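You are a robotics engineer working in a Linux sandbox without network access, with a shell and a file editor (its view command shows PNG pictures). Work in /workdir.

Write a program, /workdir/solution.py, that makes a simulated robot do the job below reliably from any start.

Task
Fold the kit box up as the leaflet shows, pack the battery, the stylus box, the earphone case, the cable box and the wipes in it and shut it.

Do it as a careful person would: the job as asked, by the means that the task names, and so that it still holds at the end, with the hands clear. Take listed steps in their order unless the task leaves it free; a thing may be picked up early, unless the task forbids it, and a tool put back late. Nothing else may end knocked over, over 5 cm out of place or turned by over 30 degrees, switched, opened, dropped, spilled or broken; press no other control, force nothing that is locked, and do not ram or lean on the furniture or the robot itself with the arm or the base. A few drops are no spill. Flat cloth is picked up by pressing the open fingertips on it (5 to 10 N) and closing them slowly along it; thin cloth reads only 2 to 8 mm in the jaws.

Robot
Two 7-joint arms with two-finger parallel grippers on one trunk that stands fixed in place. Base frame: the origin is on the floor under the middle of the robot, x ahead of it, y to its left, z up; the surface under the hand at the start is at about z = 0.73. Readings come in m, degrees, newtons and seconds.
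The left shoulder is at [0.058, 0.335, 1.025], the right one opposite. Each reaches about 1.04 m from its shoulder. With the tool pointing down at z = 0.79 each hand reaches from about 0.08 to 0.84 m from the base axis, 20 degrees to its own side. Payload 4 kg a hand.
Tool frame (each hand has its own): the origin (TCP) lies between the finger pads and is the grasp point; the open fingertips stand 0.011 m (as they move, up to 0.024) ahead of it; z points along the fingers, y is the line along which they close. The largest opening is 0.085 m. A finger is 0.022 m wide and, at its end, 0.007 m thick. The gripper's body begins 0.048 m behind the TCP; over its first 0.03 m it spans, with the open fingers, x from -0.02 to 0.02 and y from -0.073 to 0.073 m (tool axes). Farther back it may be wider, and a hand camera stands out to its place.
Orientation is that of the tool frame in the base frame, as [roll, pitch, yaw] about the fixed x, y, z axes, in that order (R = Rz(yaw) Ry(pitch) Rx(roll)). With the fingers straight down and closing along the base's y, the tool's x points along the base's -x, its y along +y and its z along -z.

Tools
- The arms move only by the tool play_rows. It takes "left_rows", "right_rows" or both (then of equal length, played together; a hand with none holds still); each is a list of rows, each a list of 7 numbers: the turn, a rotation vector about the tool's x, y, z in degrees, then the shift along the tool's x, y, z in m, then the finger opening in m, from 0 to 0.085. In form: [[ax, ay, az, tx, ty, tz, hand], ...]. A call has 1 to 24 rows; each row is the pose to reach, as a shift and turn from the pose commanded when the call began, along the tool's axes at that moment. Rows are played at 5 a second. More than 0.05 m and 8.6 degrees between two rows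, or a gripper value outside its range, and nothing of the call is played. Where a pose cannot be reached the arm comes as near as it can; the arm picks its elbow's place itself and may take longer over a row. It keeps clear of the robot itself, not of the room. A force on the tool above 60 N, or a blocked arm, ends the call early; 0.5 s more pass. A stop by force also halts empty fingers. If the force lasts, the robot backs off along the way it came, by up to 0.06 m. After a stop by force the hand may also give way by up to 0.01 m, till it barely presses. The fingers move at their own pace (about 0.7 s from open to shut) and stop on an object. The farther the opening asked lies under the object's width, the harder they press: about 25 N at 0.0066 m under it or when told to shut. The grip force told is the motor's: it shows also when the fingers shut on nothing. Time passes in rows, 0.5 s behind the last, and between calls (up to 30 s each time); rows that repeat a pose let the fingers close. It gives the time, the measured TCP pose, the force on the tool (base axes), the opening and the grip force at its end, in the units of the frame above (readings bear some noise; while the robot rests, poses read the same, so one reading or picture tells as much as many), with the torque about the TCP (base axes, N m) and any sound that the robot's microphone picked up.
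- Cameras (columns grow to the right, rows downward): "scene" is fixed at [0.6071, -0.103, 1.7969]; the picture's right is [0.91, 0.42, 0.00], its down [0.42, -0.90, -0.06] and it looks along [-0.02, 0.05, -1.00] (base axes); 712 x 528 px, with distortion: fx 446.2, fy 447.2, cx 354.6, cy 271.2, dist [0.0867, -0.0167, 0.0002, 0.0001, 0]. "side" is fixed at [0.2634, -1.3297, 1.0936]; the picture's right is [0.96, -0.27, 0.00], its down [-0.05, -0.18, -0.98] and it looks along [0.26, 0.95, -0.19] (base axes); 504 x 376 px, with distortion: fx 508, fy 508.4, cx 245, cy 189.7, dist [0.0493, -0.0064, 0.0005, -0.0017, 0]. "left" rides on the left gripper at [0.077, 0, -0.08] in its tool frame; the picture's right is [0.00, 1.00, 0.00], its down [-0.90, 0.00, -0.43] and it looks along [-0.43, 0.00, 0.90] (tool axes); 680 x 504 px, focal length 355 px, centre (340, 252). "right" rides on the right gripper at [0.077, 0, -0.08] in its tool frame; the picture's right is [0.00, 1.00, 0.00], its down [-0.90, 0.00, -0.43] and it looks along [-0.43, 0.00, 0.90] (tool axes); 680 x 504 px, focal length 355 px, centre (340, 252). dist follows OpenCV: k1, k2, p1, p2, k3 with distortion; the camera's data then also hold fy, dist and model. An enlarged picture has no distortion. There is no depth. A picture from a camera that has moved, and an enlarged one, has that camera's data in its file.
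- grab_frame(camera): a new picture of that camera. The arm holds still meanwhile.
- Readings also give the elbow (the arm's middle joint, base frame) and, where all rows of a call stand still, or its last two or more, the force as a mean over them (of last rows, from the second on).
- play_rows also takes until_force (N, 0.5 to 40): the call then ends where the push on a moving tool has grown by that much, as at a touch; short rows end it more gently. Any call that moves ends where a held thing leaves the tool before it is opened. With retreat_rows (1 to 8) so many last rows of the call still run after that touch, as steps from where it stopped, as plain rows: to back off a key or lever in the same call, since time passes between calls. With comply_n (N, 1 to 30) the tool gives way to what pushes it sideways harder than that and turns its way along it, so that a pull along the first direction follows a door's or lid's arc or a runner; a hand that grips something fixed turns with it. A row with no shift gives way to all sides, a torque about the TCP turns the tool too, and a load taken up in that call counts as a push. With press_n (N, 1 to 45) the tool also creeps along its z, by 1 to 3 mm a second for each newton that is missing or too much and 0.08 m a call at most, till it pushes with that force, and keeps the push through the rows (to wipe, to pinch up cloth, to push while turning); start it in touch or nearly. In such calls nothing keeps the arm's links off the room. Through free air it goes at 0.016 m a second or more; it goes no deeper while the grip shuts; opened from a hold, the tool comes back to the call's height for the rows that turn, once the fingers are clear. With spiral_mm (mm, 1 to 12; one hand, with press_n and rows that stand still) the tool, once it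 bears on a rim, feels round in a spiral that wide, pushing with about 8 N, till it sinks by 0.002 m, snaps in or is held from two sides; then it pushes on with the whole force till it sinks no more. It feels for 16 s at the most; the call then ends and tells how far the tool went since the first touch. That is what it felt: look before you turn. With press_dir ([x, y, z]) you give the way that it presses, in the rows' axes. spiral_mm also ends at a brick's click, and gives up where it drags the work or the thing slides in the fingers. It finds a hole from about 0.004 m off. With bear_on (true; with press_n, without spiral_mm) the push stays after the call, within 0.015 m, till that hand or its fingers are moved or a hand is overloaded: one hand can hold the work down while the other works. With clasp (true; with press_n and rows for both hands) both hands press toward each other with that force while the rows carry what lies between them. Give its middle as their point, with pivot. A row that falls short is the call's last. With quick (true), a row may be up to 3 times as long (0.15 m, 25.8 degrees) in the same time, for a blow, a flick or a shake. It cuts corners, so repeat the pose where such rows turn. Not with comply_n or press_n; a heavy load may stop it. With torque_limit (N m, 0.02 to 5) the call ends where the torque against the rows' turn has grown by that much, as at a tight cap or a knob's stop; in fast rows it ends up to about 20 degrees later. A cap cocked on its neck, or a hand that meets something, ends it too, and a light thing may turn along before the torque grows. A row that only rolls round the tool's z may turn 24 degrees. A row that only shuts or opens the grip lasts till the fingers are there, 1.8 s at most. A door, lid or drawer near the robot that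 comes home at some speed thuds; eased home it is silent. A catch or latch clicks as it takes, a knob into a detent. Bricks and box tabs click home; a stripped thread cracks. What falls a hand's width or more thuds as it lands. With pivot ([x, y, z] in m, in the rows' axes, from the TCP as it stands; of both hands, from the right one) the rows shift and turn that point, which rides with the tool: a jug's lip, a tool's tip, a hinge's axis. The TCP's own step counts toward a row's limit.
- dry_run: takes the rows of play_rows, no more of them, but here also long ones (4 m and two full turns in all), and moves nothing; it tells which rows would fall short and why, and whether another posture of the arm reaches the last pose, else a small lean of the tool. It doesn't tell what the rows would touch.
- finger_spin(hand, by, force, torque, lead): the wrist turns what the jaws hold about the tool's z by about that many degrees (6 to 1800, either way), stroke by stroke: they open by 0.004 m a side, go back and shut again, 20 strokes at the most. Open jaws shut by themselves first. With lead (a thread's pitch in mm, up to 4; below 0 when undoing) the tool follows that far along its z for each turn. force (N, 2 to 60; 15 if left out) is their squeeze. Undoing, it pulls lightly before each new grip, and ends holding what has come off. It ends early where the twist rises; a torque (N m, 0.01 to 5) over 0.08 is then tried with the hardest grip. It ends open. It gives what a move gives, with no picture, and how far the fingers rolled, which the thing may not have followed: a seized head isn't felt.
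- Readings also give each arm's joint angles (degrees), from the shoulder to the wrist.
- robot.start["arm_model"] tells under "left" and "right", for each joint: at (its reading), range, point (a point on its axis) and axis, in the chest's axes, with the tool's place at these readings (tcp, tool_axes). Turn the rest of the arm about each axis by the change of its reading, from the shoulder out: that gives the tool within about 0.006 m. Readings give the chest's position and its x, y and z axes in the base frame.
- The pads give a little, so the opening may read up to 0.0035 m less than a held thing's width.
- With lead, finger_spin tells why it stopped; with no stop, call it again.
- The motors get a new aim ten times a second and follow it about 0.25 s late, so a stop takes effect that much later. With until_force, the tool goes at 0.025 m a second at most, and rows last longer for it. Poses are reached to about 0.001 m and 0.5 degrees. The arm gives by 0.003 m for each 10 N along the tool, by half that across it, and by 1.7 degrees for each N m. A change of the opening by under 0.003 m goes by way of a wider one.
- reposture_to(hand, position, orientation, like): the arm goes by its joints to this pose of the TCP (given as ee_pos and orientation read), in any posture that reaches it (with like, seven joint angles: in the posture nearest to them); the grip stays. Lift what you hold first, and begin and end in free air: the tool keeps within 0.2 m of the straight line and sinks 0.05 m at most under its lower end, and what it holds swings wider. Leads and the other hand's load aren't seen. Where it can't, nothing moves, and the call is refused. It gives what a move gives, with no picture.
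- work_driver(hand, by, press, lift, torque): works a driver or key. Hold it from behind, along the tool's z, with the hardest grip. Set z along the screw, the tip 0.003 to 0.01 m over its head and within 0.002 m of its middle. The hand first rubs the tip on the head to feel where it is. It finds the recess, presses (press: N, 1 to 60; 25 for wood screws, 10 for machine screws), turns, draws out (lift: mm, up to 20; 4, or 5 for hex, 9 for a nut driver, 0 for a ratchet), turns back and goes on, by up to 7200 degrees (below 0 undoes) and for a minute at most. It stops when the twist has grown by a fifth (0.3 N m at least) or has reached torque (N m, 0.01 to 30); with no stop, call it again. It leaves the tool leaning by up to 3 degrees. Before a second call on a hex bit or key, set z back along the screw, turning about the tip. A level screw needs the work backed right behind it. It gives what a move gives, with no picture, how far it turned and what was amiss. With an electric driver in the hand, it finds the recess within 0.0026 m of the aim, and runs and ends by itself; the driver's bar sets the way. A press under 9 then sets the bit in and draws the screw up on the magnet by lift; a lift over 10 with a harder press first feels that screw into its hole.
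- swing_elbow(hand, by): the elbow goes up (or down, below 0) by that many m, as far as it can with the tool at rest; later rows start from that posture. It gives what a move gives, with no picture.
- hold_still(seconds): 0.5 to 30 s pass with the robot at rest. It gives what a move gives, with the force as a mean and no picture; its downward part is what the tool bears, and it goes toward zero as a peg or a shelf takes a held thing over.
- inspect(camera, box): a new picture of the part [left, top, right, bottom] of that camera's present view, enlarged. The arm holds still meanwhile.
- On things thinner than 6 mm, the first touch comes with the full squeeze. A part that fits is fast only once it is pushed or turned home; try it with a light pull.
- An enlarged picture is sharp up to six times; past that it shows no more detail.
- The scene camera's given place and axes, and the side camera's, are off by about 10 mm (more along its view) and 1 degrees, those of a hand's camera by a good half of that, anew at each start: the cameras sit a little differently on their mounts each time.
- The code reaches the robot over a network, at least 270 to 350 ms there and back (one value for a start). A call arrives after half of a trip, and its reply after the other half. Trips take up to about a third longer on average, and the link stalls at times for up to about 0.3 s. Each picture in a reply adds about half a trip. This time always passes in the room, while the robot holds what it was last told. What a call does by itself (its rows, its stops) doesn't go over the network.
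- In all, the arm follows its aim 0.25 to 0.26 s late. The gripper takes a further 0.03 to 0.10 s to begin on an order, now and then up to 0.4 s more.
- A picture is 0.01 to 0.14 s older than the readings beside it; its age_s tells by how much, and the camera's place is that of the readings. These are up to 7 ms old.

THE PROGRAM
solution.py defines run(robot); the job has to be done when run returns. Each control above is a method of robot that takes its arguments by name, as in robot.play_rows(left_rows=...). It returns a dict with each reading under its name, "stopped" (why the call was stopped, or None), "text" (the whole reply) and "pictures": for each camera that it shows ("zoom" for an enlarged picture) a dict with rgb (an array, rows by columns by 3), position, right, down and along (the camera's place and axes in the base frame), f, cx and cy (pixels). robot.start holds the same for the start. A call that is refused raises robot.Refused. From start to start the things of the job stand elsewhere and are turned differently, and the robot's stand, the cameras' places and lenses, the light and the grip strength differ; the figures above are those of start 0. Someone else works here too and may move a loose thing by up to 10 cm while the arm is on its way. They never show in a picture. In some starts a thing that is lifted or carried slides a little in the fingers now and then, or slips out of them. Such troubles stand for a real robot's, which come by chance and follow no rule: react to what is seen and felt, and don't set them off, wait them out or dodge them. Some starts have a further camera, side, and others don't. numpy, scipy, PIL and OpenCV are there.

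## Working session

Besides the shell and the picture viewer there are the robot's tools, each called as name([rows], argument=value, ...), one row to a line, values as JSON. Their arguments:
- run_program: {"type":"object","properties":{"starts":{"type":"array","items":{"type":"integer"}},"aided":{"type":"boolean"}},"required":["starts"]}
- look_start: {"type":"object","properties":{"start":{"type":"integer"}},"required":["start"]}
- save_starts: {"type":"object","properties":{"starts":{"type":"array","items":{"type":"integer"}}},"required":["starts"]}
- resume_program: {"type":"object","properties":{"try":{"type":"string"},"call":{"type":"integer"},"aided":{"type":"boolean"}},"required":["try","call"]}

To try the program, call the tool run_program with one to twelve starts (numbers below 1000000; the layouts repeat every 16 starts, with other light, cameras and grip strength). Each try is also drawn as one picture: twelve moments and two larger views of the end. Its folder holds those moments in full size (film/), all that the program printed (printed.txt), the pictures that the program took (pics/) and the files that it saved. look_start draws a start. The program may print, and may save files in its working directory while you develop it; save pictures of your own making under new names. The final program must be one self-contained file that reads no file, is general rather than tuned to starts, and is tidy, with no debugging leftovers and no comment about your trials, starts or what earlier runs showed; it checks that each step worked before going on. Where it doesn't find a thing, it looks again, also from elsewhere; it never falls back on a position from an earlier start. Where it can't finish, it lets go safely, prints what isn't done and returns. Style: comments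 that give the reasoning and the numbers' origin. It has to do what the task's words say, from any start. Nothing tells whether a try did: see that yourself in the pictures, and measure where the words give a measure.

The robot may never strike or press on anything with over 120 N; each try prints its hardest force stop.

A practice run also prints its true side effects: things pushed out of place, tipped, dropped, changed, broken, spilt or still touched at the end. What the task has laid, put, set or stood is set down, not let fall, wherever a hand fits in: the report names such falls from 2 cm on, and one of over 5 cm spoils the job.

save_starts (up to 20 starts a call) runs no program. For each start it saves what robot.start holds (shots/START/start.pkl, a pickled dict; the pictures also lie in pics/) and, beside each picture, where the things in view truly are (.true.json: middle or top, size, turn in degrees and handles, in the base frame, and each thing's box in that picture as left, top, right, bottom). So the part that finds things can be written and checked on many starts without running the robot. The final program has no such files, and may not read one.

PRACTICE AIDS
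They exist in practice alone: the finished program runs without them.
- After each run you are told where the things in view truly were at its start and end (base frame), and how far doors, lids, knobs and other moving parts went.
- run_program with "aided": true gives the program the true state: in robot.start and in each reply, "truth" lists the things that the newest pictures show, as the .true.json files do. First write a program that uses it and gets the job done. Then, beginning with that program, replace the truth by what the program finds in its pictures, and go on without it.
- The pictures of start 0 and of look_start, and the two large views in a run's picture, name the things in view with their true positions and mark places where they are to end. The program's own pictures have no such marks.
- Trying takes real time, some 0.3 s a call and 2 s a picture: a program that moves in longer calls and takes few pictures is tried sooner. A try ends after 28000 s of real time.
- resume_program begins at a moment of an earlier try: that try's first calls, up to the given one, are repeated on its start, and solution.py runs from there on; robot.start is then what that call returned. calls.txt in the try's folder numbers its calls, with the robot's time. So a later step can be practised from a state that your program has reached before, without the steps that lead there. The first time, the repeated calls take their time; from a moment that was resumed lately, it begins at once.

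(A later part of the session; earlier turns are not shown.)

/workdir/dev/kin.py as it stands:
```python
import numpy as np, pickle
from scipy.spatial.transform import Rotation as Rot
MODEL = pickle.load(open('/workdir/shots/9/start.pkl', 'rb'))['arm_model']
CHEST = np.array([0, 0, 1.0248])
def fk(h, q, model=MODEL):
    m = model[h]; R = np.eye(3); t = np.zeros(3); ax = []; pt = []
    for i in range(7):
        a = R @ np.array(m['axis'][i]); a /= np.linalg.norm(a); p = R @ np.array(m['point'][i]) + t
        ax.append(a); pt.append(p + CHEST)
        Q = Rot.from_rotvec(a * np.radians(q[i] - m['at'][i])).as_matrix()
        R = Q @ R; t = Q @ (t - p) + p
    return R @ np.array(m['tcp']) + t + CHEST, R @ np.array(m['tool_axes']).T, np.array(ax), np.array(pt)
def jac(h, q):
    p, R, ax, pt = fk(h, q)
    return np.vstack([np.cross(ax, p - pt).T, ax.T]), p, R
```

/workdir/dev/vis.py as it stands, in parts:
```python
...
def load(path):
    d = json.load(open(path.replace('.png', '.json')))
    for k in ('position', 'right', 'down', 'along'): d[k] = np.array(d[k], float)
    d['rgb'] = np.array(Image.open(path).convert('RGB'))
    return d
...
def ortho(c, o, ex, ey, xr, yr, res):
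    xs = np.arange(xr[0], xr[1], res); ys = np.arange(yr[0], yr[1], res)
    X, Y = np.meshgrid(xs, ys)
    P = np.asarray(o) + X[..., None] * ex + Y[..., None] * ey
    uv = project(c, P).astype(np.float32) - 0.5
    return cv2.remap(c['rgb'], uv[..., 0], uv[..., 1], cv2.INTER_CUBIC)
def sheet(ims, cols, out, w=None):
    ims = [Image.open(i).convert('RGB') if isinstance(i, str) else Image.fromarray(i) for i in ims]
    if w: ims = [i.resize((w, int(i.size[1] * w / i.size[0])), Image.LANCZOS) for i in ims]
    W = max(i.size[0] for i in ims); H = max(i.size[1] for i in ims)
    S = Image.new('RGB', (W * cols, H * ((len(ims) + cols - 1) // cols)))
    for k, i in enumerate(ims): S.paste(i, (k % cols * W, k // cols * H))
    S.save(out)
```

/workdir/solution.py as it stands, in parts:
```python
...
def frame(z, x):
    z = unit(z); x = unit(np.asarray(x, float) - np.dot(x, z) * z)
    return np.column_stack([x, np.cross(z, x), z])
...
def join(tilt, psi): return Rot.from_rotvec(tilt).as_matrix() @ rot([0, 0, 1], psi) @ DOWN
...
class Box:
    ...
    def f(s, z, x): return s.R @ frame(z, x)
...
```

run_program(starts=[9,6], aided=true)

```text
start 9: the program ran to its end; ended at 196 s after 105 calls; force stops 0; side effects: kit box is still touched; picture: runs/017_start9/film.png
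truly, at the start (base frame, m): kit box middle [0.531, -0.107, 0.731], turned 176.0 degrees; battery middle [0.468, 0.135, 0.739], turned -92.0 degrees; kit box inside top [0.531, -0.109, 0.733], turned 176.0 degrees; stylus box middle [0.417, 0.204, 0.738], turned -93.0 degrees; earphone case middle [0.603, 0.153, 0.739], turned -146.0 degrees; cable box middle [0.536, 0.283, 0.739], turned -73.0 degrees; wipes middle [0.727, 0.13, 0.738], turned 111.0 degrees; grey castor wheel middle [0.433, 0.308, 0.739], turned -90.0 degrees; castor body middle [0.574, 0.368, 0.757], turned -90.0 degrees; grey castor wheel middle [0.433, 0.392, 0.739], turned -90.0 degrees; kit box right side middle [0.392, -0.098, 0.731], turned to 0.0 degrees (shut 90.0, open 0.0); body rest middle [0.58, 0.368, 0.745], turned -90.0 degrees; kit box right front ear middle [0.399, 0.004, 0.731], turned to -0.0 degrees (shut 90.0, open 0.0); kit box front wall middle [0.538, -0.008, 0.731], turned to -0.0 degrees (shut 90.0, open 0.0); kit box right back ear middle [0.385, -0.196, 0.731], turned to 0.0 degrees (shut 90.0, open 0.0); kit box wall top middle [0.539, 0.018, 0.731], turned to -0.0 degrees (shut 90.0, open 0.0)
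truly, at the end (base frame, m): kit box middle [0.527, -0.109, 0.731], turned 175.0 degrees; battery middle [0.468, 0.135, 0.739], turned -92.0 degrees; kit box inside top [0.527, -0.111, 0.733], turned 175.0 degrees; stylus box middle [0.417, 0.204, 0.738], turned -93.0 degrees; earphone case middle [0.603, 0.153, 0.739], turned -146.0 degrees; cable box middle [0.536, 0.283, 0.739], turned -73.0 degrees; wipes middle [0.727, 0.13, 0.738], turned 111.0 degrees; kit box back wall middle [0.519, -0.208, 0.731], turned to 0.3 degrees (shut 90.0, open 0.0); kit box left back ear middle [0.619, -0.208, 0.756], turned to 47.4 degrees (shut 90.0, open 0.0); kit box right back ear middle [0.421, -0.191, 0.755], turned to 49.8 degrees (shut 90.0, open 0.0); kit box left side middle [0.645, -0.119, 0.754], turned to 83.7 degrees (shut 90.0, open 0.0); kit box right side middle [0.409, -0.1, 0.754], turned to 86.3 degrees (shut 90.0, open 0.0); kit box lid middle [0.511, -0.302, 0.732], turned to -0.3 degrees (shut 90.0, open 0.0); kit box front wall middle [0.535, -0.01, 0.732], turned to 0.1 degrees (shut 90.0, open 0.0); kit box wall top middle [0.537, 0.015, 0.732], turned to 7.3 degrees (shut 90.0, open 0.0); kit box left front ear middle [0.63, -0.027, 0.756], turned to 52.8 degrees (shut 90.0, open 0.0)
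truly, parts that move: kit box right side turns from 90 (shut) to 0 (open) degrees: 0 at the start, 0 to 148.9 on the way, 86.3 at the end; kit box right front ear turns from 90 (shut) to 0 (open) degrees: -0 at the start, -36.5 to 101.2 on the way, 50.8 at the end; kit box front wall turns from 90 (shut) to 0 (open) degrees: -0 at the start, -0.1 to 1.1 on the way, 0.1 at the end; kit box right back ear turns from 90 (shut) to 0 (open) degrees: 0 at the start, -36.4 to 99.7 on the way, 49.8 at the end; kit box wall top turns from 90 (shut) to 0 (open) degrees: -0 at the start, -0 to 25.8 on the way, 7.3 at the end; kit box inner wall turns from 90 (shut) to 0 (open) degrees: 0 at the start, 0 to 19.9 on the way, 4.5 at the end; kit box right lid wing turns from 90 (shut) to 0 (open) degrees: 0 at the start, 0 to 0 on the way, -0 at the end; kit box back wall turns from 90 (shut) to 0 (open) degrees: -0 at the start, -0 to 0.3 on the way, 0.3 at the end

start 6: the program ran to its end; ended at 179 s after 98 calls; force stops 1, the hardest at 60 N; side effects: kit box is still touched; picture: runs/017_start6/film.png
truly, at the start (base frame, m): kit box middle [0.478, -0.038, 0.731], turned 174.0 degrees; battery middle [0.391, 0.168, 0.739], turned -89.0 degrees; kit box inside top [0.478, -0.039, 0.733], turned 174.0 degrees; stylus box middle [0.393, 0.27, 0.738], turned -86.0 degrees; earphone case middle [0.516, 0.198, 0.739], turned -140.0 degrees; cable box middle [0.5, 0.298, 0.739], turned 143.0 degrees; wipes middle [0.6, 0.227, 0.738], turned -164.0 degrees; castor body middle [0.524, 0.417, 0.757], turned -90.0 degrees; body rest middle [0.53, 0.418, 0.745], turned -90.0 degrees; grey castor wheel middle [0.383, 0.358, 0.739], turned -90.0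 degrees; grey castor wheel middle [0.383, 0.442, 0.739], turned -90.0 degrees; castor stem middle [0.383, 0.515, 0.758], turned -90.0 degrees; kit box back wall middle [0.469, -0.137, 0.731], turned to -0.0 degrees (shut 90.0, open 0.0); kit box left side middle [0.617, -0.051, 0.731], turned to 0.0 degrees (shut 90.0, open 0.0); kit box left back ear middle [0.607, -0.149, 0.731], turned to 0.0 degrees (shut 90.0, open 0.0); brake disc middle [0.367, 0.558, 0.752], turned -90.0 degrees
truly, at the end (base frame, m): kit box middle [0.482, -0.042, 0.731], turned 171.0 degrees; battery middle [0.391, 0.168, 0.739], turned -89.0 degrees; kit box inside top [0.481, -0.043, 0.733], turned 171.0 degrees; stylus box middle [0.393, 0.27, 0.738], turned -86.0 degrees; earphone case middle [0.516, 0.198, 0.739], turned -140.0 degrees; cable box middle [0.5, 0.298, 0.739], turned 143.0 degrees; wipes middle [0.6, 0.227, 0.738], turned -164.0 degrees; kit box back wall middle [0.467, -0.14, 0.731], turned to 0.2 degrees (shut 90.0, open 0.0); kit box right back ear middle [0.37, -0.116, 0.755], turned to 48.6 degrees (shut 90.0, open 0.0); kit box right side middle [0.365, -0.024, 0.754], turned to 85.6 degrees (shut 90.0, open 0.0); kit box lid middle [0.453, -0.233, 0.732], turned to -0.2 degrees (shut 90.0, open 0.0); kit box front wall middle [0.497, 0.056, 0.732], turned to 0.0 degrees (shut 90.0, open 0.0); kit box left back ear middle [0.604, -0.16, 0.732], turned to 0.4 degrees (shut 90.0, open 0.0); kit box wall top middle [0.5, 0.082, 0.732], turned to 0.8 degrees (shut 90.0, open 0.0); kit box left side middle [0.619, -0.063, 0.732], turned to 0.2 degrees (shut 90.0, open 0.0); kit box right front ear middle [0.399, 0.065, 0.756], turned to 44.8 degrees (shut 90.0,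 open 0.0)
truly, parts that move: kit box back wall turns from 90 (shut) to 0 (open) degrees: -0 at the start, -0 to 0.2 on the way, 0.2 at the end; kit box left side turns from 90 (shut) to 0 (open) degrees: 0 at the start, 0 to 0.2 on the way, 0.2 at the end; kit box left back ear turns from 90 (shut) to 0 (open) degrees: 0 at the start, 0 to 0.4 on the way, 0.4 at the end; kit box inner wall turns from 90 (shut) to 0 (open) degrees: 0 at the start, 0 to 0 on the way, -0 at the end; kit box wall top turns from 90 (shut) to 0 (open) degrees: -0 at the start, -0 to 0.9 on the way, 0.8 at the end; kit box front wall turns from 90 (shut) to 0 (open) degrees: -0 at the start, -0 to -0 on the way, 0 at the end; kit box right front ear turns from 90 (shut) to 0 (open) degrees: -0 at the start, -35.9 to 87.5 on the way, 44.8 at the end; kit box lid turns from 90 (shut) to 0 (open) degrees: 0 at the start, -0.2 to 0 on the way, -0.2 at the end
```

```bash
cd /workdir; dev/last
```

```text
== runs/017_start6
home left [-19.  24. -53.  96.  20.  70. -39.] 6.3
home right [-20.  21. -54. 100.  18.  69. -38.] 16.3
hold l tip [33.3  8.9  2.6] F [ 1.1 -1.1 32.9] 
edge r tip [-166.2   -3.3   -0.2] F [-16.6  -3.6   9.4] 
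over r tip [-96.1  -4.7  15.9] F [-9.4 -3.1 11.5] 
    side RBE=-14 RFE=-14 RS=86 [([0.482, -0.038, 0.731], 175.0, 0)] 
    rest RBE=49 RS=86 [([0.481, -0.038, 0.731], 175.0, 0)] 
hold l tip [-35.1   9.1   2.9] F [ 1.6 -2.  34.7] 
edge r tip [167.9  -3.6  -0.1] F [15.3  3.5 10.4] 
over r tip [90.6 -4.5 14. ] F [ 0.  -0.2  1.1] 
    side RBE=49 RFE=-14 RS=86 [([0.476, -0.037, 0.731], 174.0, 0)] 
    rest RBE=49 RFE=-14 RS=86 [([0.476, -0.037, 0.731], 174.0, 0)] 
hold r tip [  0.  -43.6   6.1] F [ 0.8  0.3 29.4] 
edge l tip [  3.6 123.5   9.6] F [ 0.6 -0.8  0.2] 
over l tip [  0.9 118.7  27.2] F [0.8 0.5 0.3] 
    over RBE=49 RFE=45 RS=86 WT=1 [([0.482, -0.042, 0.731], 171.0, 0)] 
    rest RBE=49 RFE=45 RS=86 WT=1 [([0.482, -0.042, 0.731], 171.0, 0)] 
pinch l tip [  0.3 126.8  17.8] F [-0.1  0.2 -0.4] 
0.0001
    pinch RBE=49 RFE=45 RS=86 WT=1 [([0.482, -0.042, 0.731], 171.0, 0)] 
up l tip [-0.2 75.6 67.3] F [ 0.2 -0.4  1. ] 
    up RBE=49 RFE=45 RS=86 WT=1 [([0.482, -0.042, 0.731], 171.0, 0)] 
    rest RBE=49 RFE=45 RS=86 WT=1 [([0.482, -0.042, 0.731], 171.0, 0)] 
up l tip [  0.1 106.9  75. ] F [ 0.4 -0.1 -1.3] 
    up RBE=49 RFE=45 RS=86 WT=1 [([0.482, -0.042, 0.731], 171.0, 0)] 
over l tip [ 1.8 78.9 69.7] F [ 0.9 -1.   0.3] 
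    over RBE=49 RFE=45 RS=86 WT=1 [([0.482, -0.042, 0.731], 171.0, 0)] 
    over RBE=49 RFE=45 RS=86 WT=1 [([0.482, -0.042, 0.731], 171.0, 0)] 
flat l tip [-0.1 69.  43.7] F [-0.6  0.5  0.7] 
    flat RBE=49 RFE=45 RS=86 WT=1 [([0.482, -0.042, 0.731], 171.0, 0)] 
    flat RBE=49 RFE=45 RS=86 WT=1 [([0.482, -0.042, 0.731], 171.0, 0)] 
down l tip [ 0.1 69.3 10.2] F [ 0.1 -0.4  0. ] 
    down RBE=49 RFE=45 RS=86 WT=1 [([0.482, -0.042, 0.731], 171.0, 0)] 
shut 36 0.0361 l tip [ 0.6 65.  11.5] F [-0.5 -0.6 -0.3] 
    shut RBE=49 RFE=45 RS=86 WT=1 [([0.482, -0.042, 0.731], 171.0, 0)] 
shut 28 0.0280 l tip [ 0.5 67.  11.6] F [ 0.1 -0.1 -0.1] 
    shut RBE=49 RFE=45 RS=86 WT=1 [([0.482, -0.042, 0.731], 171.0, 0)] 
shut 20 0.0197 l tip [-0.  71.2 11.6] F [-0.5  0.1  1.1] 
    shut RBE=49 RFE=45 RS=86 WT=1 [([0.482, -0.042, 0.731], 171.0, 0)] 
shut 14 0.0142 l tip [ 0.4 71.9 12. ] F [0.3 0.4 0.5] 
    shut RBE=49 RFE=45 RS=86 WT=1 [([0.482, -0.042, 0.731], 171.0, 0)] 
shut 0 0.0002 l tip [ 0.1 71.9 12.2] F [-1.  -0.5 -0.5] 
    shut RBE=49 RFE=45 RS=86 WT=1 [([0.482, -0.042, 0.731], 171.0, 0)] 
    free RBE=49 RFE=45 RS=86 WT=1 [([0.482, -0.042, 0.731], 171.0, 0)] 
    free RBE=49 RFE=45 RS=86 WT=1 [([0.482, -0.042, 0.731], 171.0, 0)] 
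== runs/017_start9
home left [-19.  23. -53.  96.  20.  70. -38.] 10.1
home right [-20.  21. -53.  99.  18.  69. -38.] 20.1
hold l tip [35.5  9.3  2.8] F [ 3.8 -3.2 29.8] 
edge r tip [-165.7   -4.8   -0.2] F [-15.3  -1.8  11.3] 
over r tip [-96.4  -4.1  16. ] F [-9.3 -3.2 10.9] 
    side RBE=-14 RFE=-14 RS=86 [([0.533, -0.107, 0.731], 176.0, 0)] 
    rest RBE=50 RS=85 [([0.533, -0.106, 0.731], 176.0, 0)] 
hold l tip [-33.9   9.1   2.7] F [ 1.9 -0.9 31.5] 
edge r tip [165.9  -4.1  -0.2] F [15.7  2.6  7.9] 
over r tip [98.5 -5.2 18.2] F [ 9.4 -1.2  6.7] 
    side LBE=-5 LFE=-5 LS=83 RBE=50 RFE=-14 RS=85 [([0.527, -0.107, 0.731], 175.0, 0)] 
    rest LBE=48 RBE=50 RFE=-14 RS=85 [([0.527, -0.107, 0.731], 175.0, 0)] 
hold r tip [  1.6 -45.    5.8] F [-0.8 -1.8 31.8] 
edge l tip [  1.5 176.1  -0.2] F [-3.3 18.3 10.7] 
over l tip [  0.2 120.9  28.7] F [ 0.2  0.  -1. ] 
    over IW=4 LBE=47 LFE=53 LS=84 RBE=50 RFE=51 WT=7 [([0.527, -0.11, 0.731], 175.0, 0)] 
    rest IW=4 LBE=47 LFE=53 LS=84 RBE=50 RFE=51 WT=7 [([0.527, -0.11, 0.731], 175.0, 0)] 
pinch l tip [  0.3 127.9  18.3] F [-0.1 -0.   0.5] 
0.0001
    pinch IW=4 LBE=47 LFE=53 LS=84 RBE=50 RFE=51 WT=7 [([0.527, -0.11, 0.731], 175.0, 0)] 
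up l tip [ 0.4 76.3 70. ] F [0.7 0.1 0.2] 
    up IW=4 LBE=47 LFE=53 LS=84 RBE=50 RFE=51 WT=7 [([0.527, -0.11, 0.731], 175.0, 0)] 
    rest IW=4 LBE=47 LS=84 RBE=50 RS=86 WT=7 [([0.527, -0.11, 0.731], 175.0, 0)] 
up l tip [  1.2 108.2  76.1] F [ 0.3  0.2 -0.1] 
    up IW=4 LBE=47 LFE=53 LS=84 RBE=50 RFE=51 WT=7 [([0.527, -0.11, 0.731], 175.0, 0)] 
over l tip [ 0.9 80.4 71.8] F [ 0.3  0.  -0.9] 
    over IW=4 LBE=47 LFE=53 LS=84 RBE=50 RFE=51 WT=7 [([0.527, -0.11, 0.731], 175.0, 0)] 
    over IW=4 LBE=47 LFE=53 LS=84 RBE=50 RFE=51 WT=7 [([0.527, -0.11, 0.731], 175.0, 0)] 
flat l tip [ 0.1 69.5 45.6] F [0.3 0.5 0.9] 
    flat IW=4 LBE=47 LFE=53 LS=84 RBE=50 RFE=51 WT=7 [([0.527, -0.11, 0.731], 175.0, 0)] 
    flat IW=4 LBE=47 LFE=53 LS=84 RBE=50 RFE=51 WT=7 [([0.527, -0.11, 0.731], 175.0, 0)] 
down l tip [ 0.1 69.7 12.8] F [ 0.3  0.1 -0.5] 
    down IW=4 LBE=47 LFE=53 LS=84 RBE=50 RFE=51 WT=7 [([0.527, -0.11, 0.731], 175.0, 0)] 
shut 36 0.0356 l tip [ 0.4 65.6 13.7] F [-0.1 -0.1 -0.7] 
    shut IW=4 LBE=47 LFE=53 LS=84 RBE=50 RFE=51 WT=7 [([0.527, -0.11, 0.731], 175.0, 0)] 
shut 28 0.0275 l tip [ 0.6 67.4 13.5] F [ 1.4 -0.6  0. ] 
    shut IW=4 LBE=47 LFE=53 LS=84 RBE=50 RFE=51 WT=7 [([0.527, -0.11, 0.731], 175.0, 0)] 
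shut 20 0.0195 l tip [ 0.4 72.  13.8] F [ 0.3 -0.4  0.5] 
    shut IW=4 LBE=47 LFE=53 LS=84 RBE=50 RFE=51 WT=7 [([0.527, -0.11, 0.731], 175.0, 0)] 
shut 14 0.0136 l tip [ 0.3 72.9 13.6] F [ 0.8  0.6 -0.3] 
    shut IW=4 LBE=47 LFE=53 LS=84 RBE=50 RFE=51 WT=7 [([0.527, -0.11, 0.731], 175.0, 0)] 
shut 0 0.0000 l tip [-0.1 72.8 13.9] F [ 0.2  0.7 -0.1] 
    shut IW=4 LBE=47 LFE=53 LS=84 RBE=50 RFE=51 WT=7 [([0.527, -0.11, 0.731], 175.0, 0)] 
    free LBE=47 LFE=53 LS=84 RBE=50 RS=86 WT=7 [([0.527, -0.109, 0.731], 175.0, 0)] 
    free LBE=47 LFE=53 LS=84 RBE=50 RS=86 WT=7 [([0.527, -0.109, 0.731], 175.0, 0)] 
```

```bash
cd /workdir; cat dev/fitc.py; python3 dev/fitc.py 2>&1 | tail -20; grep -n "" runs/017_start6/calls.txt | sed -n '74,84p' | cut -c1-200; ls runs/017_start6
```

```text
import sys, json; sys.path.insert(0, '/workdir/dev')
from kin import *
from scipy.optimize import nnls
np.set_printoptions(suppress=True, precision=2, linewidth=200)
D = json.load(open('/workdir/runs/012_start9/stiff.json'))
rowsA, rowsb, info = [], [], []
for k, d in enumerate(D):
    h = d['h']; r = d['r']; J, p, R = jac(h, r[h + '_joint angles'])
    F = np.array(r.get(h + '_mean force', r[h + '_ft_force'])); T = np.array(r[h + '_wrist_torque'])
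    Rm = Rot.from_euler('xyz', r[h + '_orientation'], degrees=True).as_matrix()
    dl = np.r_[np.array(r[h + '_ee_pos']) - d['cp'], Rot.from_matrix(Rm @ np.array(d['cR']).T).as_rotvec()]
    tau = J.T @ np.r_[F, T]
    M = J * tau
    info.append((h, F, dl, M, p - r[h + '_ee_pos']))
for g in range(len(D) // 9):
    idx = range(g * 9, g * 9 + 9); base = (info[g * 9][2] + info[g * 9 + 8][2]) / 2
    for i in idx:
        w = np.array([1, 1, 1, .1, .1, .1])
        rowsA.append(info[i][3] * w[:, None]); rowsb.append((info[i][2] - base) * w)
c, res = nnls(np.vstack(rowsA), np.concatenate(rowsb)); print('K', 1 / np.maximum(c, 1e-9), res / np.sqrt(len(D) * 6))
for i, (h, F, dl, M, e) in enumerate(info):
    if i % 9 in (0, 2, 3, 4, 5, 8): print(h[0], F, dl[:3] * 1000, (M @ c)[:3] * 1000, np.degrees(dl[3:]), np.degrees((M @ c)[3:]))
r [ 0.25 -4.05 15.85] [ 5.62 -3.55 10.95] [ 4.81 -2.87  9.5 ] [-0.05 -0.9  -0.18] [-0.07 -0.97 -0.3 ]
r [-0.09  0.03  0.02] [ 0.04 -0.02 -0.95] [0.01 0.01 0.01] [ 0.09 -0.21 -0.08] [ 0.  0. -0.]
r [ 0.11 -0.19  0.15] [ 0.41 -0.32 -0.5 ] [ 0.18 -0.29  0.15] [-0.11 -0.09 -0.18] [-0.01 -0.02 -0.02]
r [ 0.37  0.85 12.93] [ 4.73  1.34 10.6 ] [ 4.09  2.09 10.64] [ 0.15 -0.81 -0.18] [ 0.32 -0.91  0.03]
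r [ 4.    1.29 12.96] [ 6.3   1.86 11.6 ] [ 5.69  1.63 11.92] [ 0.23 -1.22 -0.19] [ 0.35 -1.18  0.01]
r [-5.19 -1.72 14.23] [1.46 0.01 9.5 ] [2.59 0.87 9.56] [-0.02 -0.3  -0.18] [ 0.17 -0.59  0.01]
r [ 2.61 -2.81 12.69] [ 6.26 -2.44 10.5 ] [ 6.03 -2.5  10.89] [-0.06 -1.1  -0.28] [ 0.1  -1.06 -0.14]
r [ 0.   -0.11  0.02] [ 0.21 -0.22 -0.4 ] [ 0.03 -0.1   0.01] [-0.11 -0.09 -0.18] [-0. -0. -0.]
l [ 0.06  0.02 -0.4 ] [-0.73  0.85 -0.48] [-0.09  0.14 -0.33] [ 0.11  0.09 -0.18] [ 0.02  0.02 -0.01]
l [-0.82  0.68 14.05] [ 2.88 -1.99 10.82] [ 3.42 -2.91 10.23] [-0.42 -0.38 -0.18] [-0.59 -0.72  0.09]
l [ 4.   -2.87 13.38] [ 5.52 -3.98 11.92] [ 5.33 -3.65 11.93] [-0.74 -0.76 -0.19] [-0.8  -1.02  0.24]
l [-3.67  4.75 15.02] [ 0.23  0.4  10.02] [ 3.17 -1.18  9.2 ] [-0.1   0.01 -0.18] [-0.43 -0.55  0.09]
l [-2.22 -1.81 13.97] [ 0.59 -5.04 11.02] [ 1.64 -5.18 10.37] [-0.62 -0.26 -0.28] [-0.69 -0.64 -0.03]
l [-0.07 -0.25  0.23] [-0.73  0.05  0.32] [-0.08 -0.29  0.24] [ 0.11  0.09 -0.18] [-0.03 -0.01 -0.01]
l [-0.62  0.28  2.08] [-0.32 -0.28  1.15] [ 0.51 -0.44  1.87] [ 0.08  0.11 -0.23] [-0.07 -0.12  0.01]
l [-0.87  0.96 16.32] [ 3.52 -3.02 14.55] [ 6.2  -2.89 16.64] [-0.41 -0.78 -0.06] [-0.66 -1.26  0.1 ]
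l [ 4.36 -3.07 14.38] [ 6.46 -5.18 15.55] [ 7.19 -3.68 17.65] [-0.77 -1.3  -0.04] [-0.78 -1.5   0.11]
l [-4.82  3.27 16.99] [ 1.09 -1.07 13.55] [ 4.69 -2.82 15.27] [-0.17 -0.33 -0.15] [-0.55 -1.03  0.04]
l [-0.85 -2.69 15.03] [ 1.77 -6.46 14.65] [ 3.91 -6.04 16.16] [-0.71 -0.74 -0.26] [-0.75 -1.18 -0.07]
l [ 0.3  -0.14  0.08] [-1.02  0.42 -0.35] [0.21 0.04 0.25] [ 0.08  0.11 -0.23] [-0.01 -0.03  0.01]
74:74 154.7 s play_rows
75:75 155.0 s grab_frame
76:76 157.5 s play_rows
77:77 157.8 s grab_frame
78:78 159.8 s play_rows
79:79 160.1 s grab_frame
80:80 160.5 s inspect
81:81 162.3 s play_rows
82:82 162.6 s grab_frame
83:83 163.0 s inspect
84:84 165.0 s play_rows
calls.txt
film
film.png
log.txt
pics
printed.txt
solution.py
```

```bash
cd /workdir; python3 - <<'E'
import sys,json; sys.path.insert(0,'dev'); from vis import *
ims=[]
for n in range(16):
    c=load(f'shots/{n}/pics/000_scene.png'); T=json.load(open(f'shots/{n}/pics/000_scene.true.json'))
    T=T if isinstance(T,list) else T.get('things',T)
    b=[t for t in T if t['name']=='kit box']
    im=ortho(c,np.array([0,0,0.73]),np.array([0,-1.,0]),np.array([-1.,0,0]),(-0.45,0.75),(-1.0,-0.15),0.0025).copy()
    if b:
        b=b[0]; cv2.putText(im,f"{n}: {b['centre'][0]:.2f} {b['centre'][1]:.2f} {(b['yaw'])%360-180:.0f}",(5,20),0,0.6,(255,0,0),2)
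    ims.append(im)
sheet(ims,4,'tmp.png')
E
```

```text
(no output)
```

View /workdir/tmp.png

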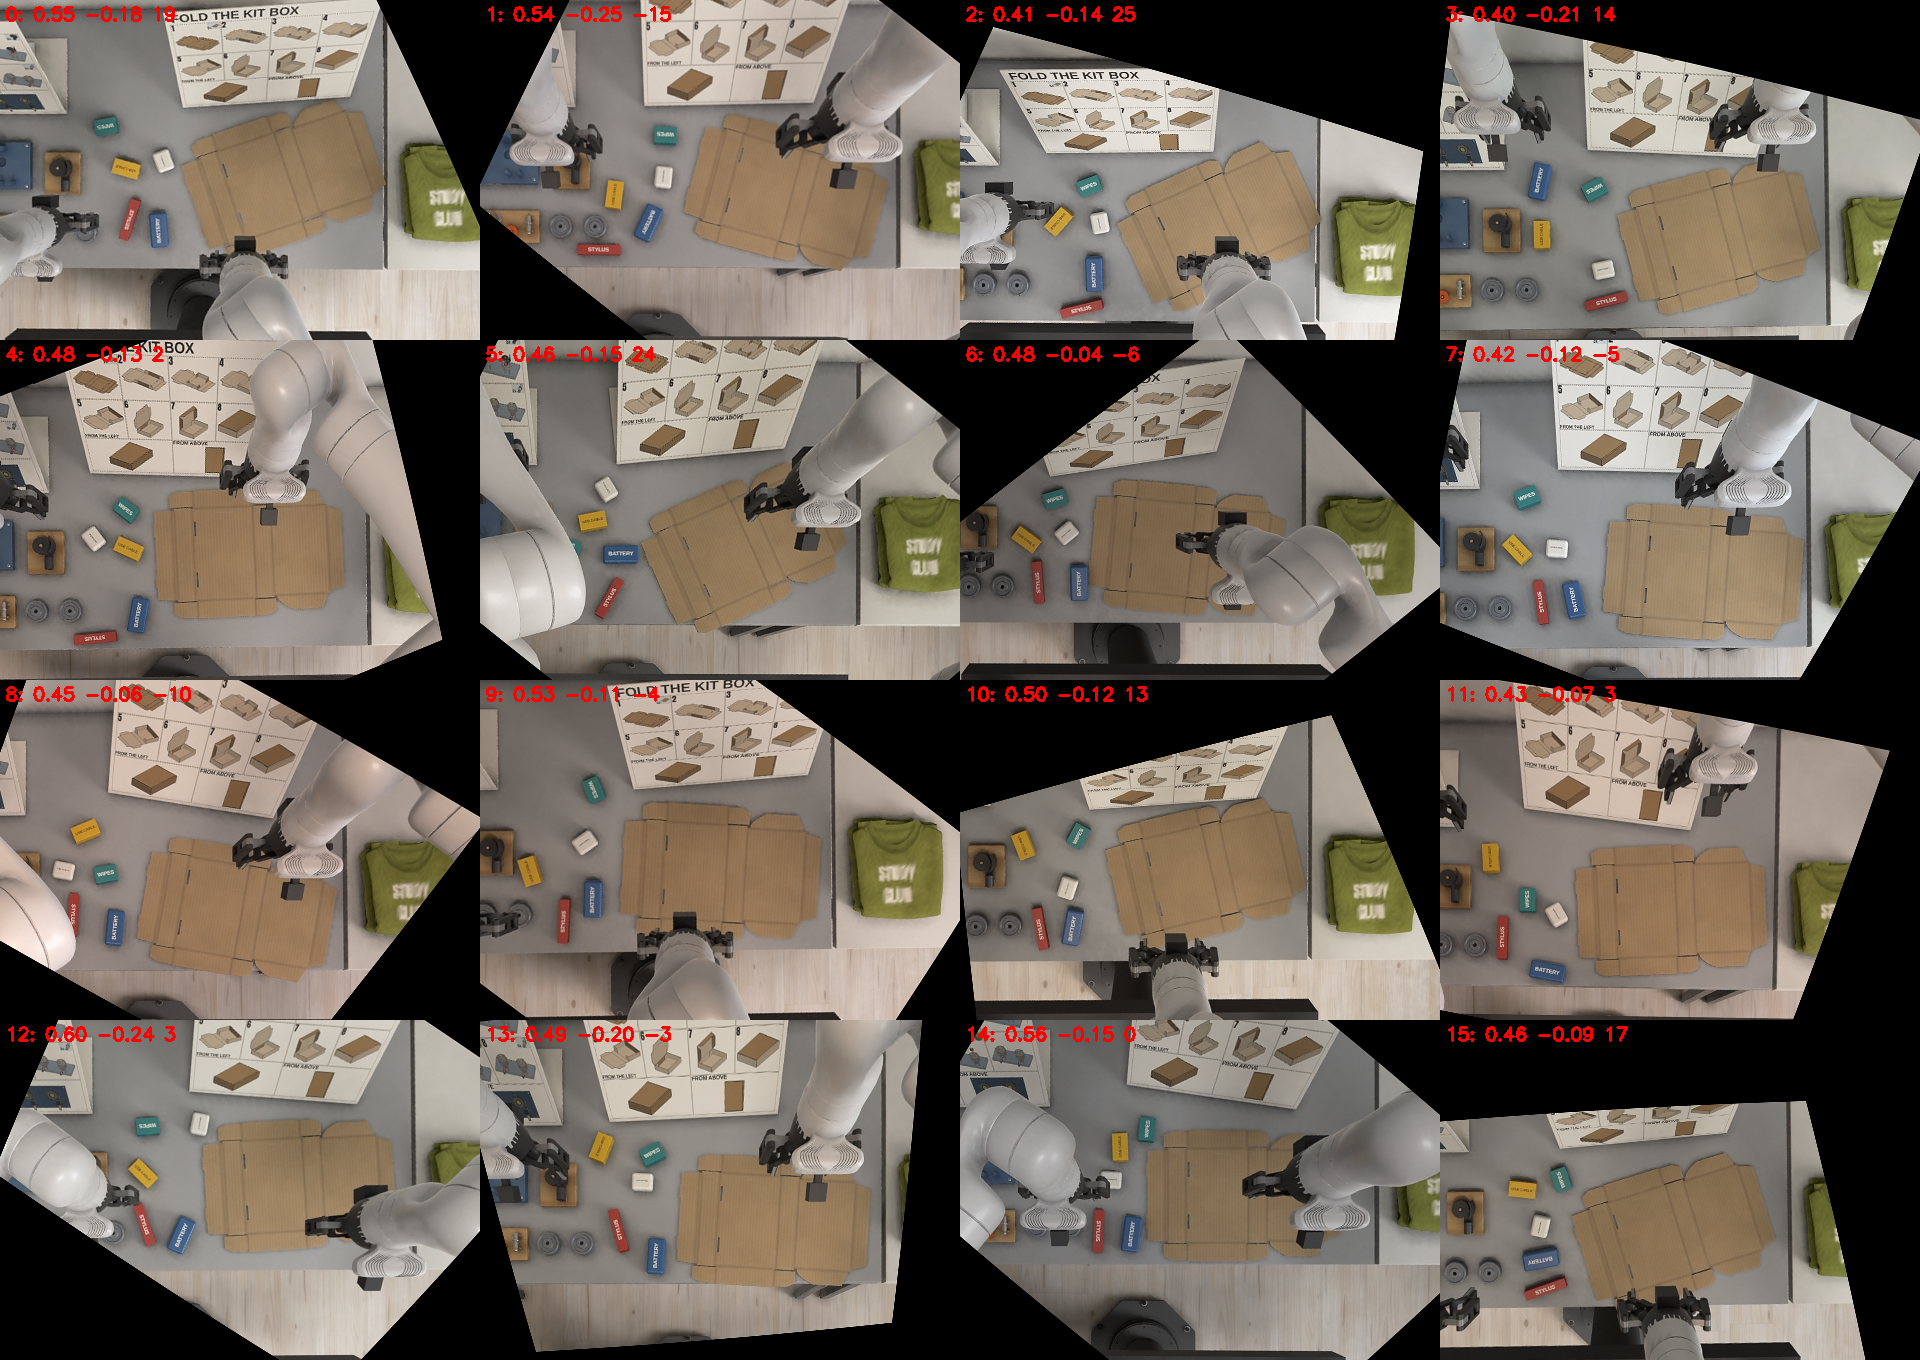

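```bash
cd /workdir; mkdir -p src; cat > src/a_motion.py <<'E'
import math
from collections import namedtuple

import cv2
import numpy as np
from scipy.optimize import least_squares
from scipy.spatial.transform import Rotation

# Lengths are in mm, angles in degrees and forces in N; metres appear only in calls to the robot.
TABLE = 730.0
UP = np.array([0.0, 0.0, 1.0])
SHOULDER = {"left": np.array([58.0, 335.0]), "right": np.array([58.0, -335.0])}


class Trouble(Exception):
    """A step did not work and cannot be mended."""


def vec(*values):
    return np.array(values, float)


def sin(angle):
    return math.sin(math.radians(angle))


def cos(angle):
    return math.cos(math.radians(angle))


def turn(axis, angle):
    return Rotation.from_rotvec(np.asarray(axis, float) * angle, degrees=True).as_matrix()


def pointing(heading, lean=0.0, toward=0.0):
    """Fingers down, camera side toward `heading`; the wrist then leans to the azimuth `toward`."""
    return turn([-sin(toward), cos(toward), 0], lean) @ turn(UP, heading) @ np.diag([1.0, -1.0, -1.0])


def finger_reach(opening):
    """How far the fingertips stand ahead of the TCP: 57 mm links swing them from 24 (shut) to 11 (open)."""
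    return math.sqrt(57.0 ** 2 - (opening / 2 - 6.5) ** 2) - 32.7


class Frame:
    """A frame on the table top: its origin in base x, y and its yaw."""

    def __init__(self, x=0.0, y=0.0, yaw=0.0):
        self.origin = vec(x, y, TABLE)
        self.yaw = yaw

    @property
    def axes(self):
        return turn(UP, self.yaw)

    def to_base(self, point):
        return self.origin + np.asarray(point, float) @ self.axes.T

    def to_local(self, point):
        return (np.asarray(point, float) - self.origin) @ self.axes


# A waypoint: where the fingertips are to be, the tool's attitude, the opening, and the force that is
# expected on the fingertips there. What is None stays as it was; STAY repeats the pose for one row.
To = namedtuple("To", "tip attitude opening load", defaults=(None, None, None, (0, 0, 0)))
STAY = To()


class Arms:
    """Moves the fingertips along waypoints that are given in a table frame."""

    def __init__(self, robot):
        self.robot = robot
        self.now = robot.start
        self.aim = {}
        self.opening = {}
        for hand in SHOULDER:
            self.take_aim(hand)
            self.opening[hand] = min(85.0, max(0.0, self.width(hand)))

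    def pose(self, hand):
        attitude = Rotation.from_euler("xyz", self.now[hand + "_orientation"], degrees=True)
        return 1000 * np.array(self.now[hand + "_ee_pos"]), attitude.as_matrix()

    def width(self, hand):
        return 1000 * self.now[hand + "_gripper_width"]

    def force(self, hand):
        return np.array(self.now[hand + "_ft_force"], float)

    def tip(self, hand):
        position, attitude = self.pose(hand)
        return position + attitude[:, 2] * finger_reach(self.width(hand))

    def take_aim(self, hand):
        self.aim[hand] = self.pose(hand)

    @staticmethod
    def give(hand, point):
        """The arm's measured compliance (mm/N); a lift also swings the tip away from the shoulder."""
        out = point[:2] - SHOULDER[hand]
        axes = turn(UP, math.degrees(math.atan2(out[1], out[0])))
        return axes @ np.array([[0.7, 0, 0.28], [0, 0.78, 0], [0.28, 0, 0.7]]) @ axes.T

    def _goals(self, hand, way, frame, from_touch):
        position, attitude = self.aim[hand]
        opening, bias = self.opening[hand], 0.0
        if from_touch:
            tip = self.tip(hand)
            bias = position + attitude[:, 2] * finger_reach(opening) - tip + self.give(hand, tip) @ self.force(hand)
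        goals = [(position, attitude, opening)]
        for point in way:
            if point.attitude is not None:
                attitude = frame.axes @ point.attitude
            if point.opening is not None:
                opening = point.opening
            if point.tip is not None:
                tip = frame.to_base(point.tip)
                yielding = self.give(hand, tip) @ frame.axes @ np.asarray(point.load, float)
                position = tip - attitude[:, 2] * finger_reach(opening) - yielding + bias
            goals.append((position, attitude, opening))
        return goals

    def move(self, frame, ways, step=45.0, from_touch=False, **options):
        """Plays the hands' waypoints side by side in rows of at most `step` mm and 8 degrees.

        The arm is soft, so it is aimed past each point by what the point's load will bend it.
        With from_touch, the compliance model's present error is taken out of the whole way.
        Returns False if a force ended the move early.
        """
        count = max(len(way) for way in ways.values())
        goals = {hand: self._goals(hand, list(way) + [STAY] * (count - len(way)), frame, from_touch)
                 for hand, way in ways.items()}
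        poses = {hand: [] for hand in ways}
        for leg in range(count):
            legs = {hand: (*goals[hand][leg][:2], *goals[hand][leg + 1]) for hand in ways}
            swings = {hand: Rotation.from_matrix(a1 @ a0.T).as_rotvec(degrees=True)
                      for hand, (_, a0, _, a1, _) in legs.items()}
            rows = max(max(np.linalg.norm(p1 - p0) / step, np.linalg.norm(swings[hand]) / 8.0)
                       for hand, (p0, _, p1, _, _) in legs.items())
            rows = max(1, math.ceil(rows - 1e-6))
            for hand, (p0, a0, p1, _, opening) in legs.items():
                poses[hand] += [(p0 + (p1 - p0) * k / rows, turn(swings[hand], k / rows) @ a0, opening)
                                for k in range(1, rows + 1)]
        for first in range(0, len(next(iter(poses.values()))), 24):
            if not self._play({hand: rows[first:first + 24] for hand, rows in poses.items()}, options):
                return False
        return True

    def _play(self, poses, options):
        rows = {}
        for hand, way in poses.items():
            p0, a0 = self.aim[hand]
            rows[hand + "_rows"] = [[*Rotation.from_matrix(a0.T @ a).as_rotvec(degrees=True).tolist(),
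                                     *(a0.T @ (p - p0) / 1000).tolist(), opening / 1000] for p, a, opening in way]
        self.now = self.robot.play_rows(**rows, **options)
        short = [key + str(self.now[key]) for key in self.now if "out of reach" in key]
        for hand, way in poses.items():
            self.aim[hand], self.opening[hand] = way[-1][:2], way[-1][2]
            if short or self.now["stopped"]:
                self.take_aim(hand)
        if short:
            raise Trouble(short[0])
        return not self.now["stopped"]

    def home(self):
        """Elbows up and outward, the last joints near the middle of their range at heading 0."""
        for hand, position in (("left", [0.40, 0.25, 1.02]), ("right", [0.40, -0.25, 1.02])):
            self.now = self.robot.reposture_to(hand=hand, position=position, orientation=[180, 0, 0],
                                               like=[-20, 23, -54, 98, 19, 70, -38])
            self.take_aim(hand)
E
cat > src/c_fold.py <<'E'


# The blank as measured in the pictures. Box frame: origin under the floor's middle, X along the walls and
# away from the robot, Y toward the front wall. Creases lie in the middle of the 3 mm card.
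CARD = 3.0
HALF_X, HALF_Y = 116.5, 76.5
WALL = 45.0
WALL_TOP = 6.6
INNER = 43.5
LID_X, LID_END = 113.0, -265.0
WING = 36.0
TUCK = 37.0
# The shut fingers are 12 mm thick and 22 mm wide at their end.
FACE = 6.0
# Moment per mm of crease (N mm/mm): a peak as it breaks, at 15 to 20 degrees, then a plateau.
PEAK, PLATEAU = 1.45, 0.8


class Flap(namedtuple("Flap", "point inward height width")):
    """A flat flap: the place on its crease where it is worked, the way it folds, and its size."""

    def at(self, inward, z):
        return vec(*self.point, z) + self.n * inward

    @property
    def n(self):
        return vec(*self.inward, 0)

    def along(self, angle):
        """From the crease to the free edge, with the flap folded by `angle`."""
        return -self.n * cos(angle) + UP * sin(angle)

    def back(self, angle):
        """The normal of its outer face."""
        return -self.n * sin(angle) - UP * cos(angle)


class Folder:
    """Folds the blank: one hand pins it to the table, the other works."""

    def __init__(self, arms, box):
        self.arms, self.box = arms, box
        self.holder, self.anchor = None, None

    def go(self, hand, *way, **options):
        done = self.arms.move(self.box, {hand: way}, **options)
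        self.follow()
        return done

    def both(self, left, right, **options):
        return self.arms.move(self.box, {"left": left, "right": right}, **options)

    def tip(self, hand):
        return self.box.to_local(self.arms.tip(hand))

    def force(self, hand):
        return self.arms.force(hand) @ self.box.axes

    def follow(self):
        """The pads grip the card better than the table does, so the blank goes where the holder goes."""
        if self.holder:
            tip = self.arms.tip(self.holder)
            self.box.origin[:2] += (tip - self.anchor)[:2]
            self.anchor = tip

    def pin(self, hand, x, y, force=32.0):
        self.go(hand, To((x, y, 12), opening=0), To((x, y, CARD)))
        self.holder, self.anchor = hand, self.arms.tip(hand)
        self.go(hand, To((x, y, CARD), load=UP * 0.7 * force), STAY, step=7)
        self.go(hand, To(self.tip(hand), load=UP * force), STAY, step=7, from_touch=True)
        show(self, hand, "pin")

    def unpin(self, height=90):
        hand = self.holder
        tip = self.tip(hand)
        self.go(hand, To(tip, load=UP * 3), step=9)
        self.holder = None
        self.go(hand, To(tip + UP * 10), To((*tip[:2], height)))

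    def pry(self, hand, flap, top=50):
        """Raises a flat flap by pushing on its cut edge and carrying the edge up by friction.

        Pad on edge holds with a coefficient of about 0.55, so the push is kept above three times the
        force that breaks the crease. Returns the angle that the flap had reached while still held.
        """
        n, need = flap.n, PEAK * flap.width / flap.height
        push = 8 + 2.4 * need
        edge = flap.at(-flap.height - FACE, 0)
        out = edge - n * 9
        self.go(hand, To(out + UP * 8, opening=0))
        self.go(hand, To(out, load=UP * 4), To(edge, load=UP * 5 - n * 2), To(edge, load=UP * 5 - n * (push + 4)),
                STAY, step=5)
        show(self, hand, "edge")
        tip = self.tip(hand)
        if abs(tip[2]) > 1.6 or -self.force(hand) @ n < 0.45 * push:
            self.go(hand, To(tip + UP * 8 - n * 5), To(out + UP * 30), step=15)
            return 0
        self.box.origin += self.box.axes @ n * ((tip - edge) @ n)
        edge = self.tip(hand) * (1, 1, 0)
        arc = [To(edge, load=UP * 3 - n * push)]
        for angle, share in ((3, 0.4), (7, 0.7), (12, 0.9), (18, 1), (25, 0.95), (32, 0.8), (40, 0.7), (50, 0.6)):
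            if angle <= top:
                load = flap.along(angle) * push * min(1, 1.5 - angle / 60) + flap.back(angle) * need * share
                arc.append(To(edge + (n + flap.along(angle)) * flap.height, load=load))
        self.go(hand, *arc, step=7, from_touch=True)
        show(self, hand, "arc")
        held = np.linalg.norm(self.force(hand)) > 4
        tip = self.tip(hand)
        self.go(hand, To(tip - n * 8), To((*out[:2], tip[2])), step=15)
        return top if held else 0

    def raise_flap(self, hand, flap, top=50):
        for _ in range(4):
            if self.pry(hand, flap, top):
                return
        raise Trouble("a flap could not be lifted off the table")

    def crease(self, hand, flap, end, press=0.0, passes=1):
        """Pushes a raised flap over to `end`; it springs back to about 0.55 of that, more with each pass."""
        radius = flap.height - 14
        force = PLATEAU * flap.width / radius

        def on(angle, load):
            corner = flap.at(0, CARD / 2) + flap.along(angle) * radius + flap.back(angle) * CARD / 2
            return To(corner - flap.n * FACE, load=flap.back(angle) * load)

        way = [To(flap.at(-flap.height - FACE - 7, 3))]
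        for angle in (25, 45, 65, 88):
            tip = flap.at(-flap.height * cos(angle) - FACE - 4, 0.65 * flap.height * sin(angle))
            way.append(To(tip, load=flap.back(angle) * force * 0.7))
        over = [on(angle, force) for angle in np.linspace(105, end, 2 + int(end - 105) // 16)]
        over += [on(end, force + press)] + [STAY] * (6 if press else 1)
        way += over + ([on(130, 1), on(100, 0)] + over[1:]) * (passes - 1)
        self.go(hand, *way, step=13)
        show(self, hand, "crease")
        if self.force(hand) @ flap.back(end) < 0.4 * (force + press):
            return False
        self.go(hand, on(min(end, 140), 1), on(100, 0), To(flap.at(-30, radius + 4)), To(flap.at(-30, 70)), step=20)
        return True

    def fold_flap(self, hand, flap, end, top=50, **options):
        for _ in range(2):
            self.raise_flap(hand, flap, top)
            if self.crease(hand, flap, end, **options):
                return
            self.go(hand, To(flap.at(0, 70)), To(flap.at(-flap.height - 15, 70)))
        raise Trouble("a flap could not be folded over")

    def fold_ear(self, hand, side, end):
        """Sweeps an ear in by 100 degrees; it comes back to 50, and its wall then takes it home."""
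        def on(angle, z, gap=0):
            along, normal = vec(-side * sin(angle), end * cos(angle), 0), vec(side * cos(angle), end * sin(angle), 0)
            clear = CARD / 2 + 11.5 * np.abs(normal).sum() + gap
            return To(vec(side * (HALF_X + 2), end * (HALF_Y - 3.5), z) + 33 * along + clear * normal)

        self.go(hand, on(0, 70, 22), on(0, 14, 22))
        self.go(hand, *[on(angle, 14) for angle in (0, 20, 40, 60, 80, 100)], STAY, on(70, 14), on(35, 14), on(35, 70),
                step=25)

    def raise_sides(self):
        self.both([To((35, 10, 120), pointing(0, 15, 90), 0)], [To((-175, -10, 120), pointing(90), 0)])
        for side in (-1, 1):
            self.pin("left", -35 * side, 10)
            self.fold_flap("right", Flap((side * HALF_X, -5), (-side, 0), WALL, 2 * HALF_Y), 147, press=11, passes=3)
            self.fold_ear("right", side, -1)
            see(self, "side", "right")
            self.unpin()
            if side < 0:
                self.both([To((0, 120, 100)), To((-35, 60, 100))], [To((-100, -130, 100)), To((175, -130, 100))])
                self.go("right", To((175, -5, 70)))
        self.both([To((-120, 120, 100), pointing(0))], [To((0, -45, 100), pointing(90, 20, -90))])
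        self.pin("right", 0, -45)
        for side in (-1, 1):
            self.fold_ear("left", side, 1)

    def raise_front(self):
        hand = "left"
        crest = WALL + WALL_TOP
        self.go(hand, To((0, 187, 70)))
        self.fold_flap(hand, Flap((0, HALF_Y + crest - 3), (0, -1), INNER + 3, 2 * HALF_X), 120, top=40)
        self.go(hand, To((0, 135, 62), opening=60), STAY, STAY)
        self.go(hand, To((0, 133, 18)), To((0, 131, 18), opening=30), To((0, HALF_Y + crest, 18), opening=0), STAY, STAY,
                step=30)
        show(self, hand, "pinch"); see(self, "pinch", "right")
        self.go(hand, *[To((0, HALF_Y + crest * cos(a), 18 + crest * sin(a)), load=(0, 7 * sin(a), -7 * cos(a)))
                        for a in range(10, 91, 10)], STAY, step=20)
        show(self, hand, "up"); see(self, "up", "right")
        self.go(hand, To((0, 88, 68)), To((0, 98, 70), opening=44), To((0, 108, 110)))

    def roll_front(self):
        hand = "left"

        def lead(y, z, load=(0, 0, 0)):
            return To((0, y + 28, z), load=load)

        self.go(hand, lead(140, 110), lead(140, 62), lead(100, 68), lead(80, 78, (0, 3, 0)), step=30)
        self.go(hand, lead(64, 80, (0, 4, 2)), lead(52, 74, (0, 4, 4)), step=8); show(self, hand, "over"); see(self, "over", "right")
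        self.go(hand, lead(46, 62, (0, 3, 6)), lead(44, 48, (0, 2, 8)), step=8); show(self, hand, "flat"); see(self, "flat", "right")
        self.go(hand, lead(44, 30, (0, 0, 7)), lead(44, 15, (0, 0, 4)), step=8); show(self, hand, "down"); see(self, "down", "right")
        for opening in (34, 24, 14, 0):
            self.go(hand, To((0, 73, 13), opening=opening), STAY, STAY); show(self, hand, "shut %d" % opening); see(self, "shut", "right")
        self.go(hand, To((0, 73, 13), opening=30), STAY, STAY); see(self, "free", "right")
E
cat > dev/dbg.py <<'E'


np.set_printoptions(suppress=True, linewidth=200)
_log = open("log.txt", "w")
def print(*a):
    _log.write(" ".join(str(x) for x in a) + "\n"); _log.flush()
SHORTN = {"left side": "LS", "right side": "RS", "left front ear": "LFE", "right front ear": "RFE", "left back ear": "LBE", "right back ear": "RBE", "front wall": "FW", "wall top": "WT", "inner wall": "IW", "back wall": "BW", "lid": "LID", "left lid wing": "LW", "right lid wing": "RW", "lid flap": "TF"}
def truth_box(r):
    t = [t for t in r.get("truth", []) if t["name"] == "kit box"]
    if not t: return None
    t = t[0]; yaw = (t["yaw"] % 360) - 180
    ax = [np.array(k["axis"]) for k in r["truth"] if k["name"] in ("kit box front wall", "kit box wall top", "kit box inner wall", "kit box back wall", "kit box lid")]
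    if ax:
        a = ax[0] * np.sign(ax[0] @ turn(UP, yaw)[:, 0]); yaw = (math.degrees(math.atan2(a[1], a[0])) + yaw) / 2
    return Frame(1000 * t["centre"][0], 1000 * t["centre"][1], yaw)
def show(f, hand, tag):
    print(tag, hand[0], np.round(f.tip(hand), 1), "F", np.round(f.force(hand), 1), "w%.1f" % f.arms.width(hand), (f.arms.now["stopped"] or "")[:30], "t%.0f" % f.arms.now["time"])
def zoom_at(robot, cam, p, half):
    c = robot.start["pictures"][cam] if cam in robot.start["pictures"] and cam not in SHOULDER else robot.grab_frame(camera=cam)["pictures"][cam]
    d = p / 1000 - c["position"]; z = d @ c["along"]
    u, v = c["f"] * (d @ c["right"]) / z + c["cx"], c["f"] * (d @ c["down"]) / z + c["cy"]
    w = half / 1000 / z * c["f"]; H, W = c["rgb"].shape[:2]
    return robot.inspect(camera=cam, box=[int(x) for x in (max(0, u - w), max(0, v - w * .74), min(W, u + w), min(H, v + w * .74))])
def see(f, tag, cam="scene", half=200, at=(0, -20, 30)):
    robot = f.arms.robot
    r = robot.grab_frame(camera=cam) if cam in SHOULDER else zoom_at(robot, cam, f.box.to_base(at), half)
    b = truth_box(r)
    a = {t["name"][8:]: t["now"] for t in r.get("truth", []) if "now" in t and t["name"].startswith("kit box")}
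    print("   ", tag, " ".join("%s=%.0f" % (SHORTN.get(k, k), v) for k, v in sorted(a.items())), "" if b is None else "err %s %.1f" % (np.round(f.box.to_local(b.origin)[:2]), b.yaw - f.box.yaw))
_play0 = Arms._play
def _play1(self, poses, options):
    try: return _play0(self, poses, options)
    finally:
        for k, v in self.now.items():
            if "sound" in k or "heard" in k or "micro" in k: print("SOUND", k, v)
        if self.now["stopped"] and "until_force" not in options: print("STOP", self.now["stopped"])
Arms._play = _play1
def run(robot):
    try: job(robot)
    except Trouble as e: print("TROUBLE", e)
E
cat > dev/e6.py <<'E'
def job(robot):
    arms = Arms(robot); f = Folder(arms, truth_box(robot.start))
    arms.home()
    f.raise_sides(); f.raise_front(); f.roll_front()
E
cat > dev/mk <<'E'
#!/bin/bash
cd /workdir; cat src/*.py dev/dbg.py dev/$1.py > solution.py; python3 -c "import ast;ast.parse(open('solution.py').read())"; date
E
chmod +x dev/mk; dev/mk e6
```

```text
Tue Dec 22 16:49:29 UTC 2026
```

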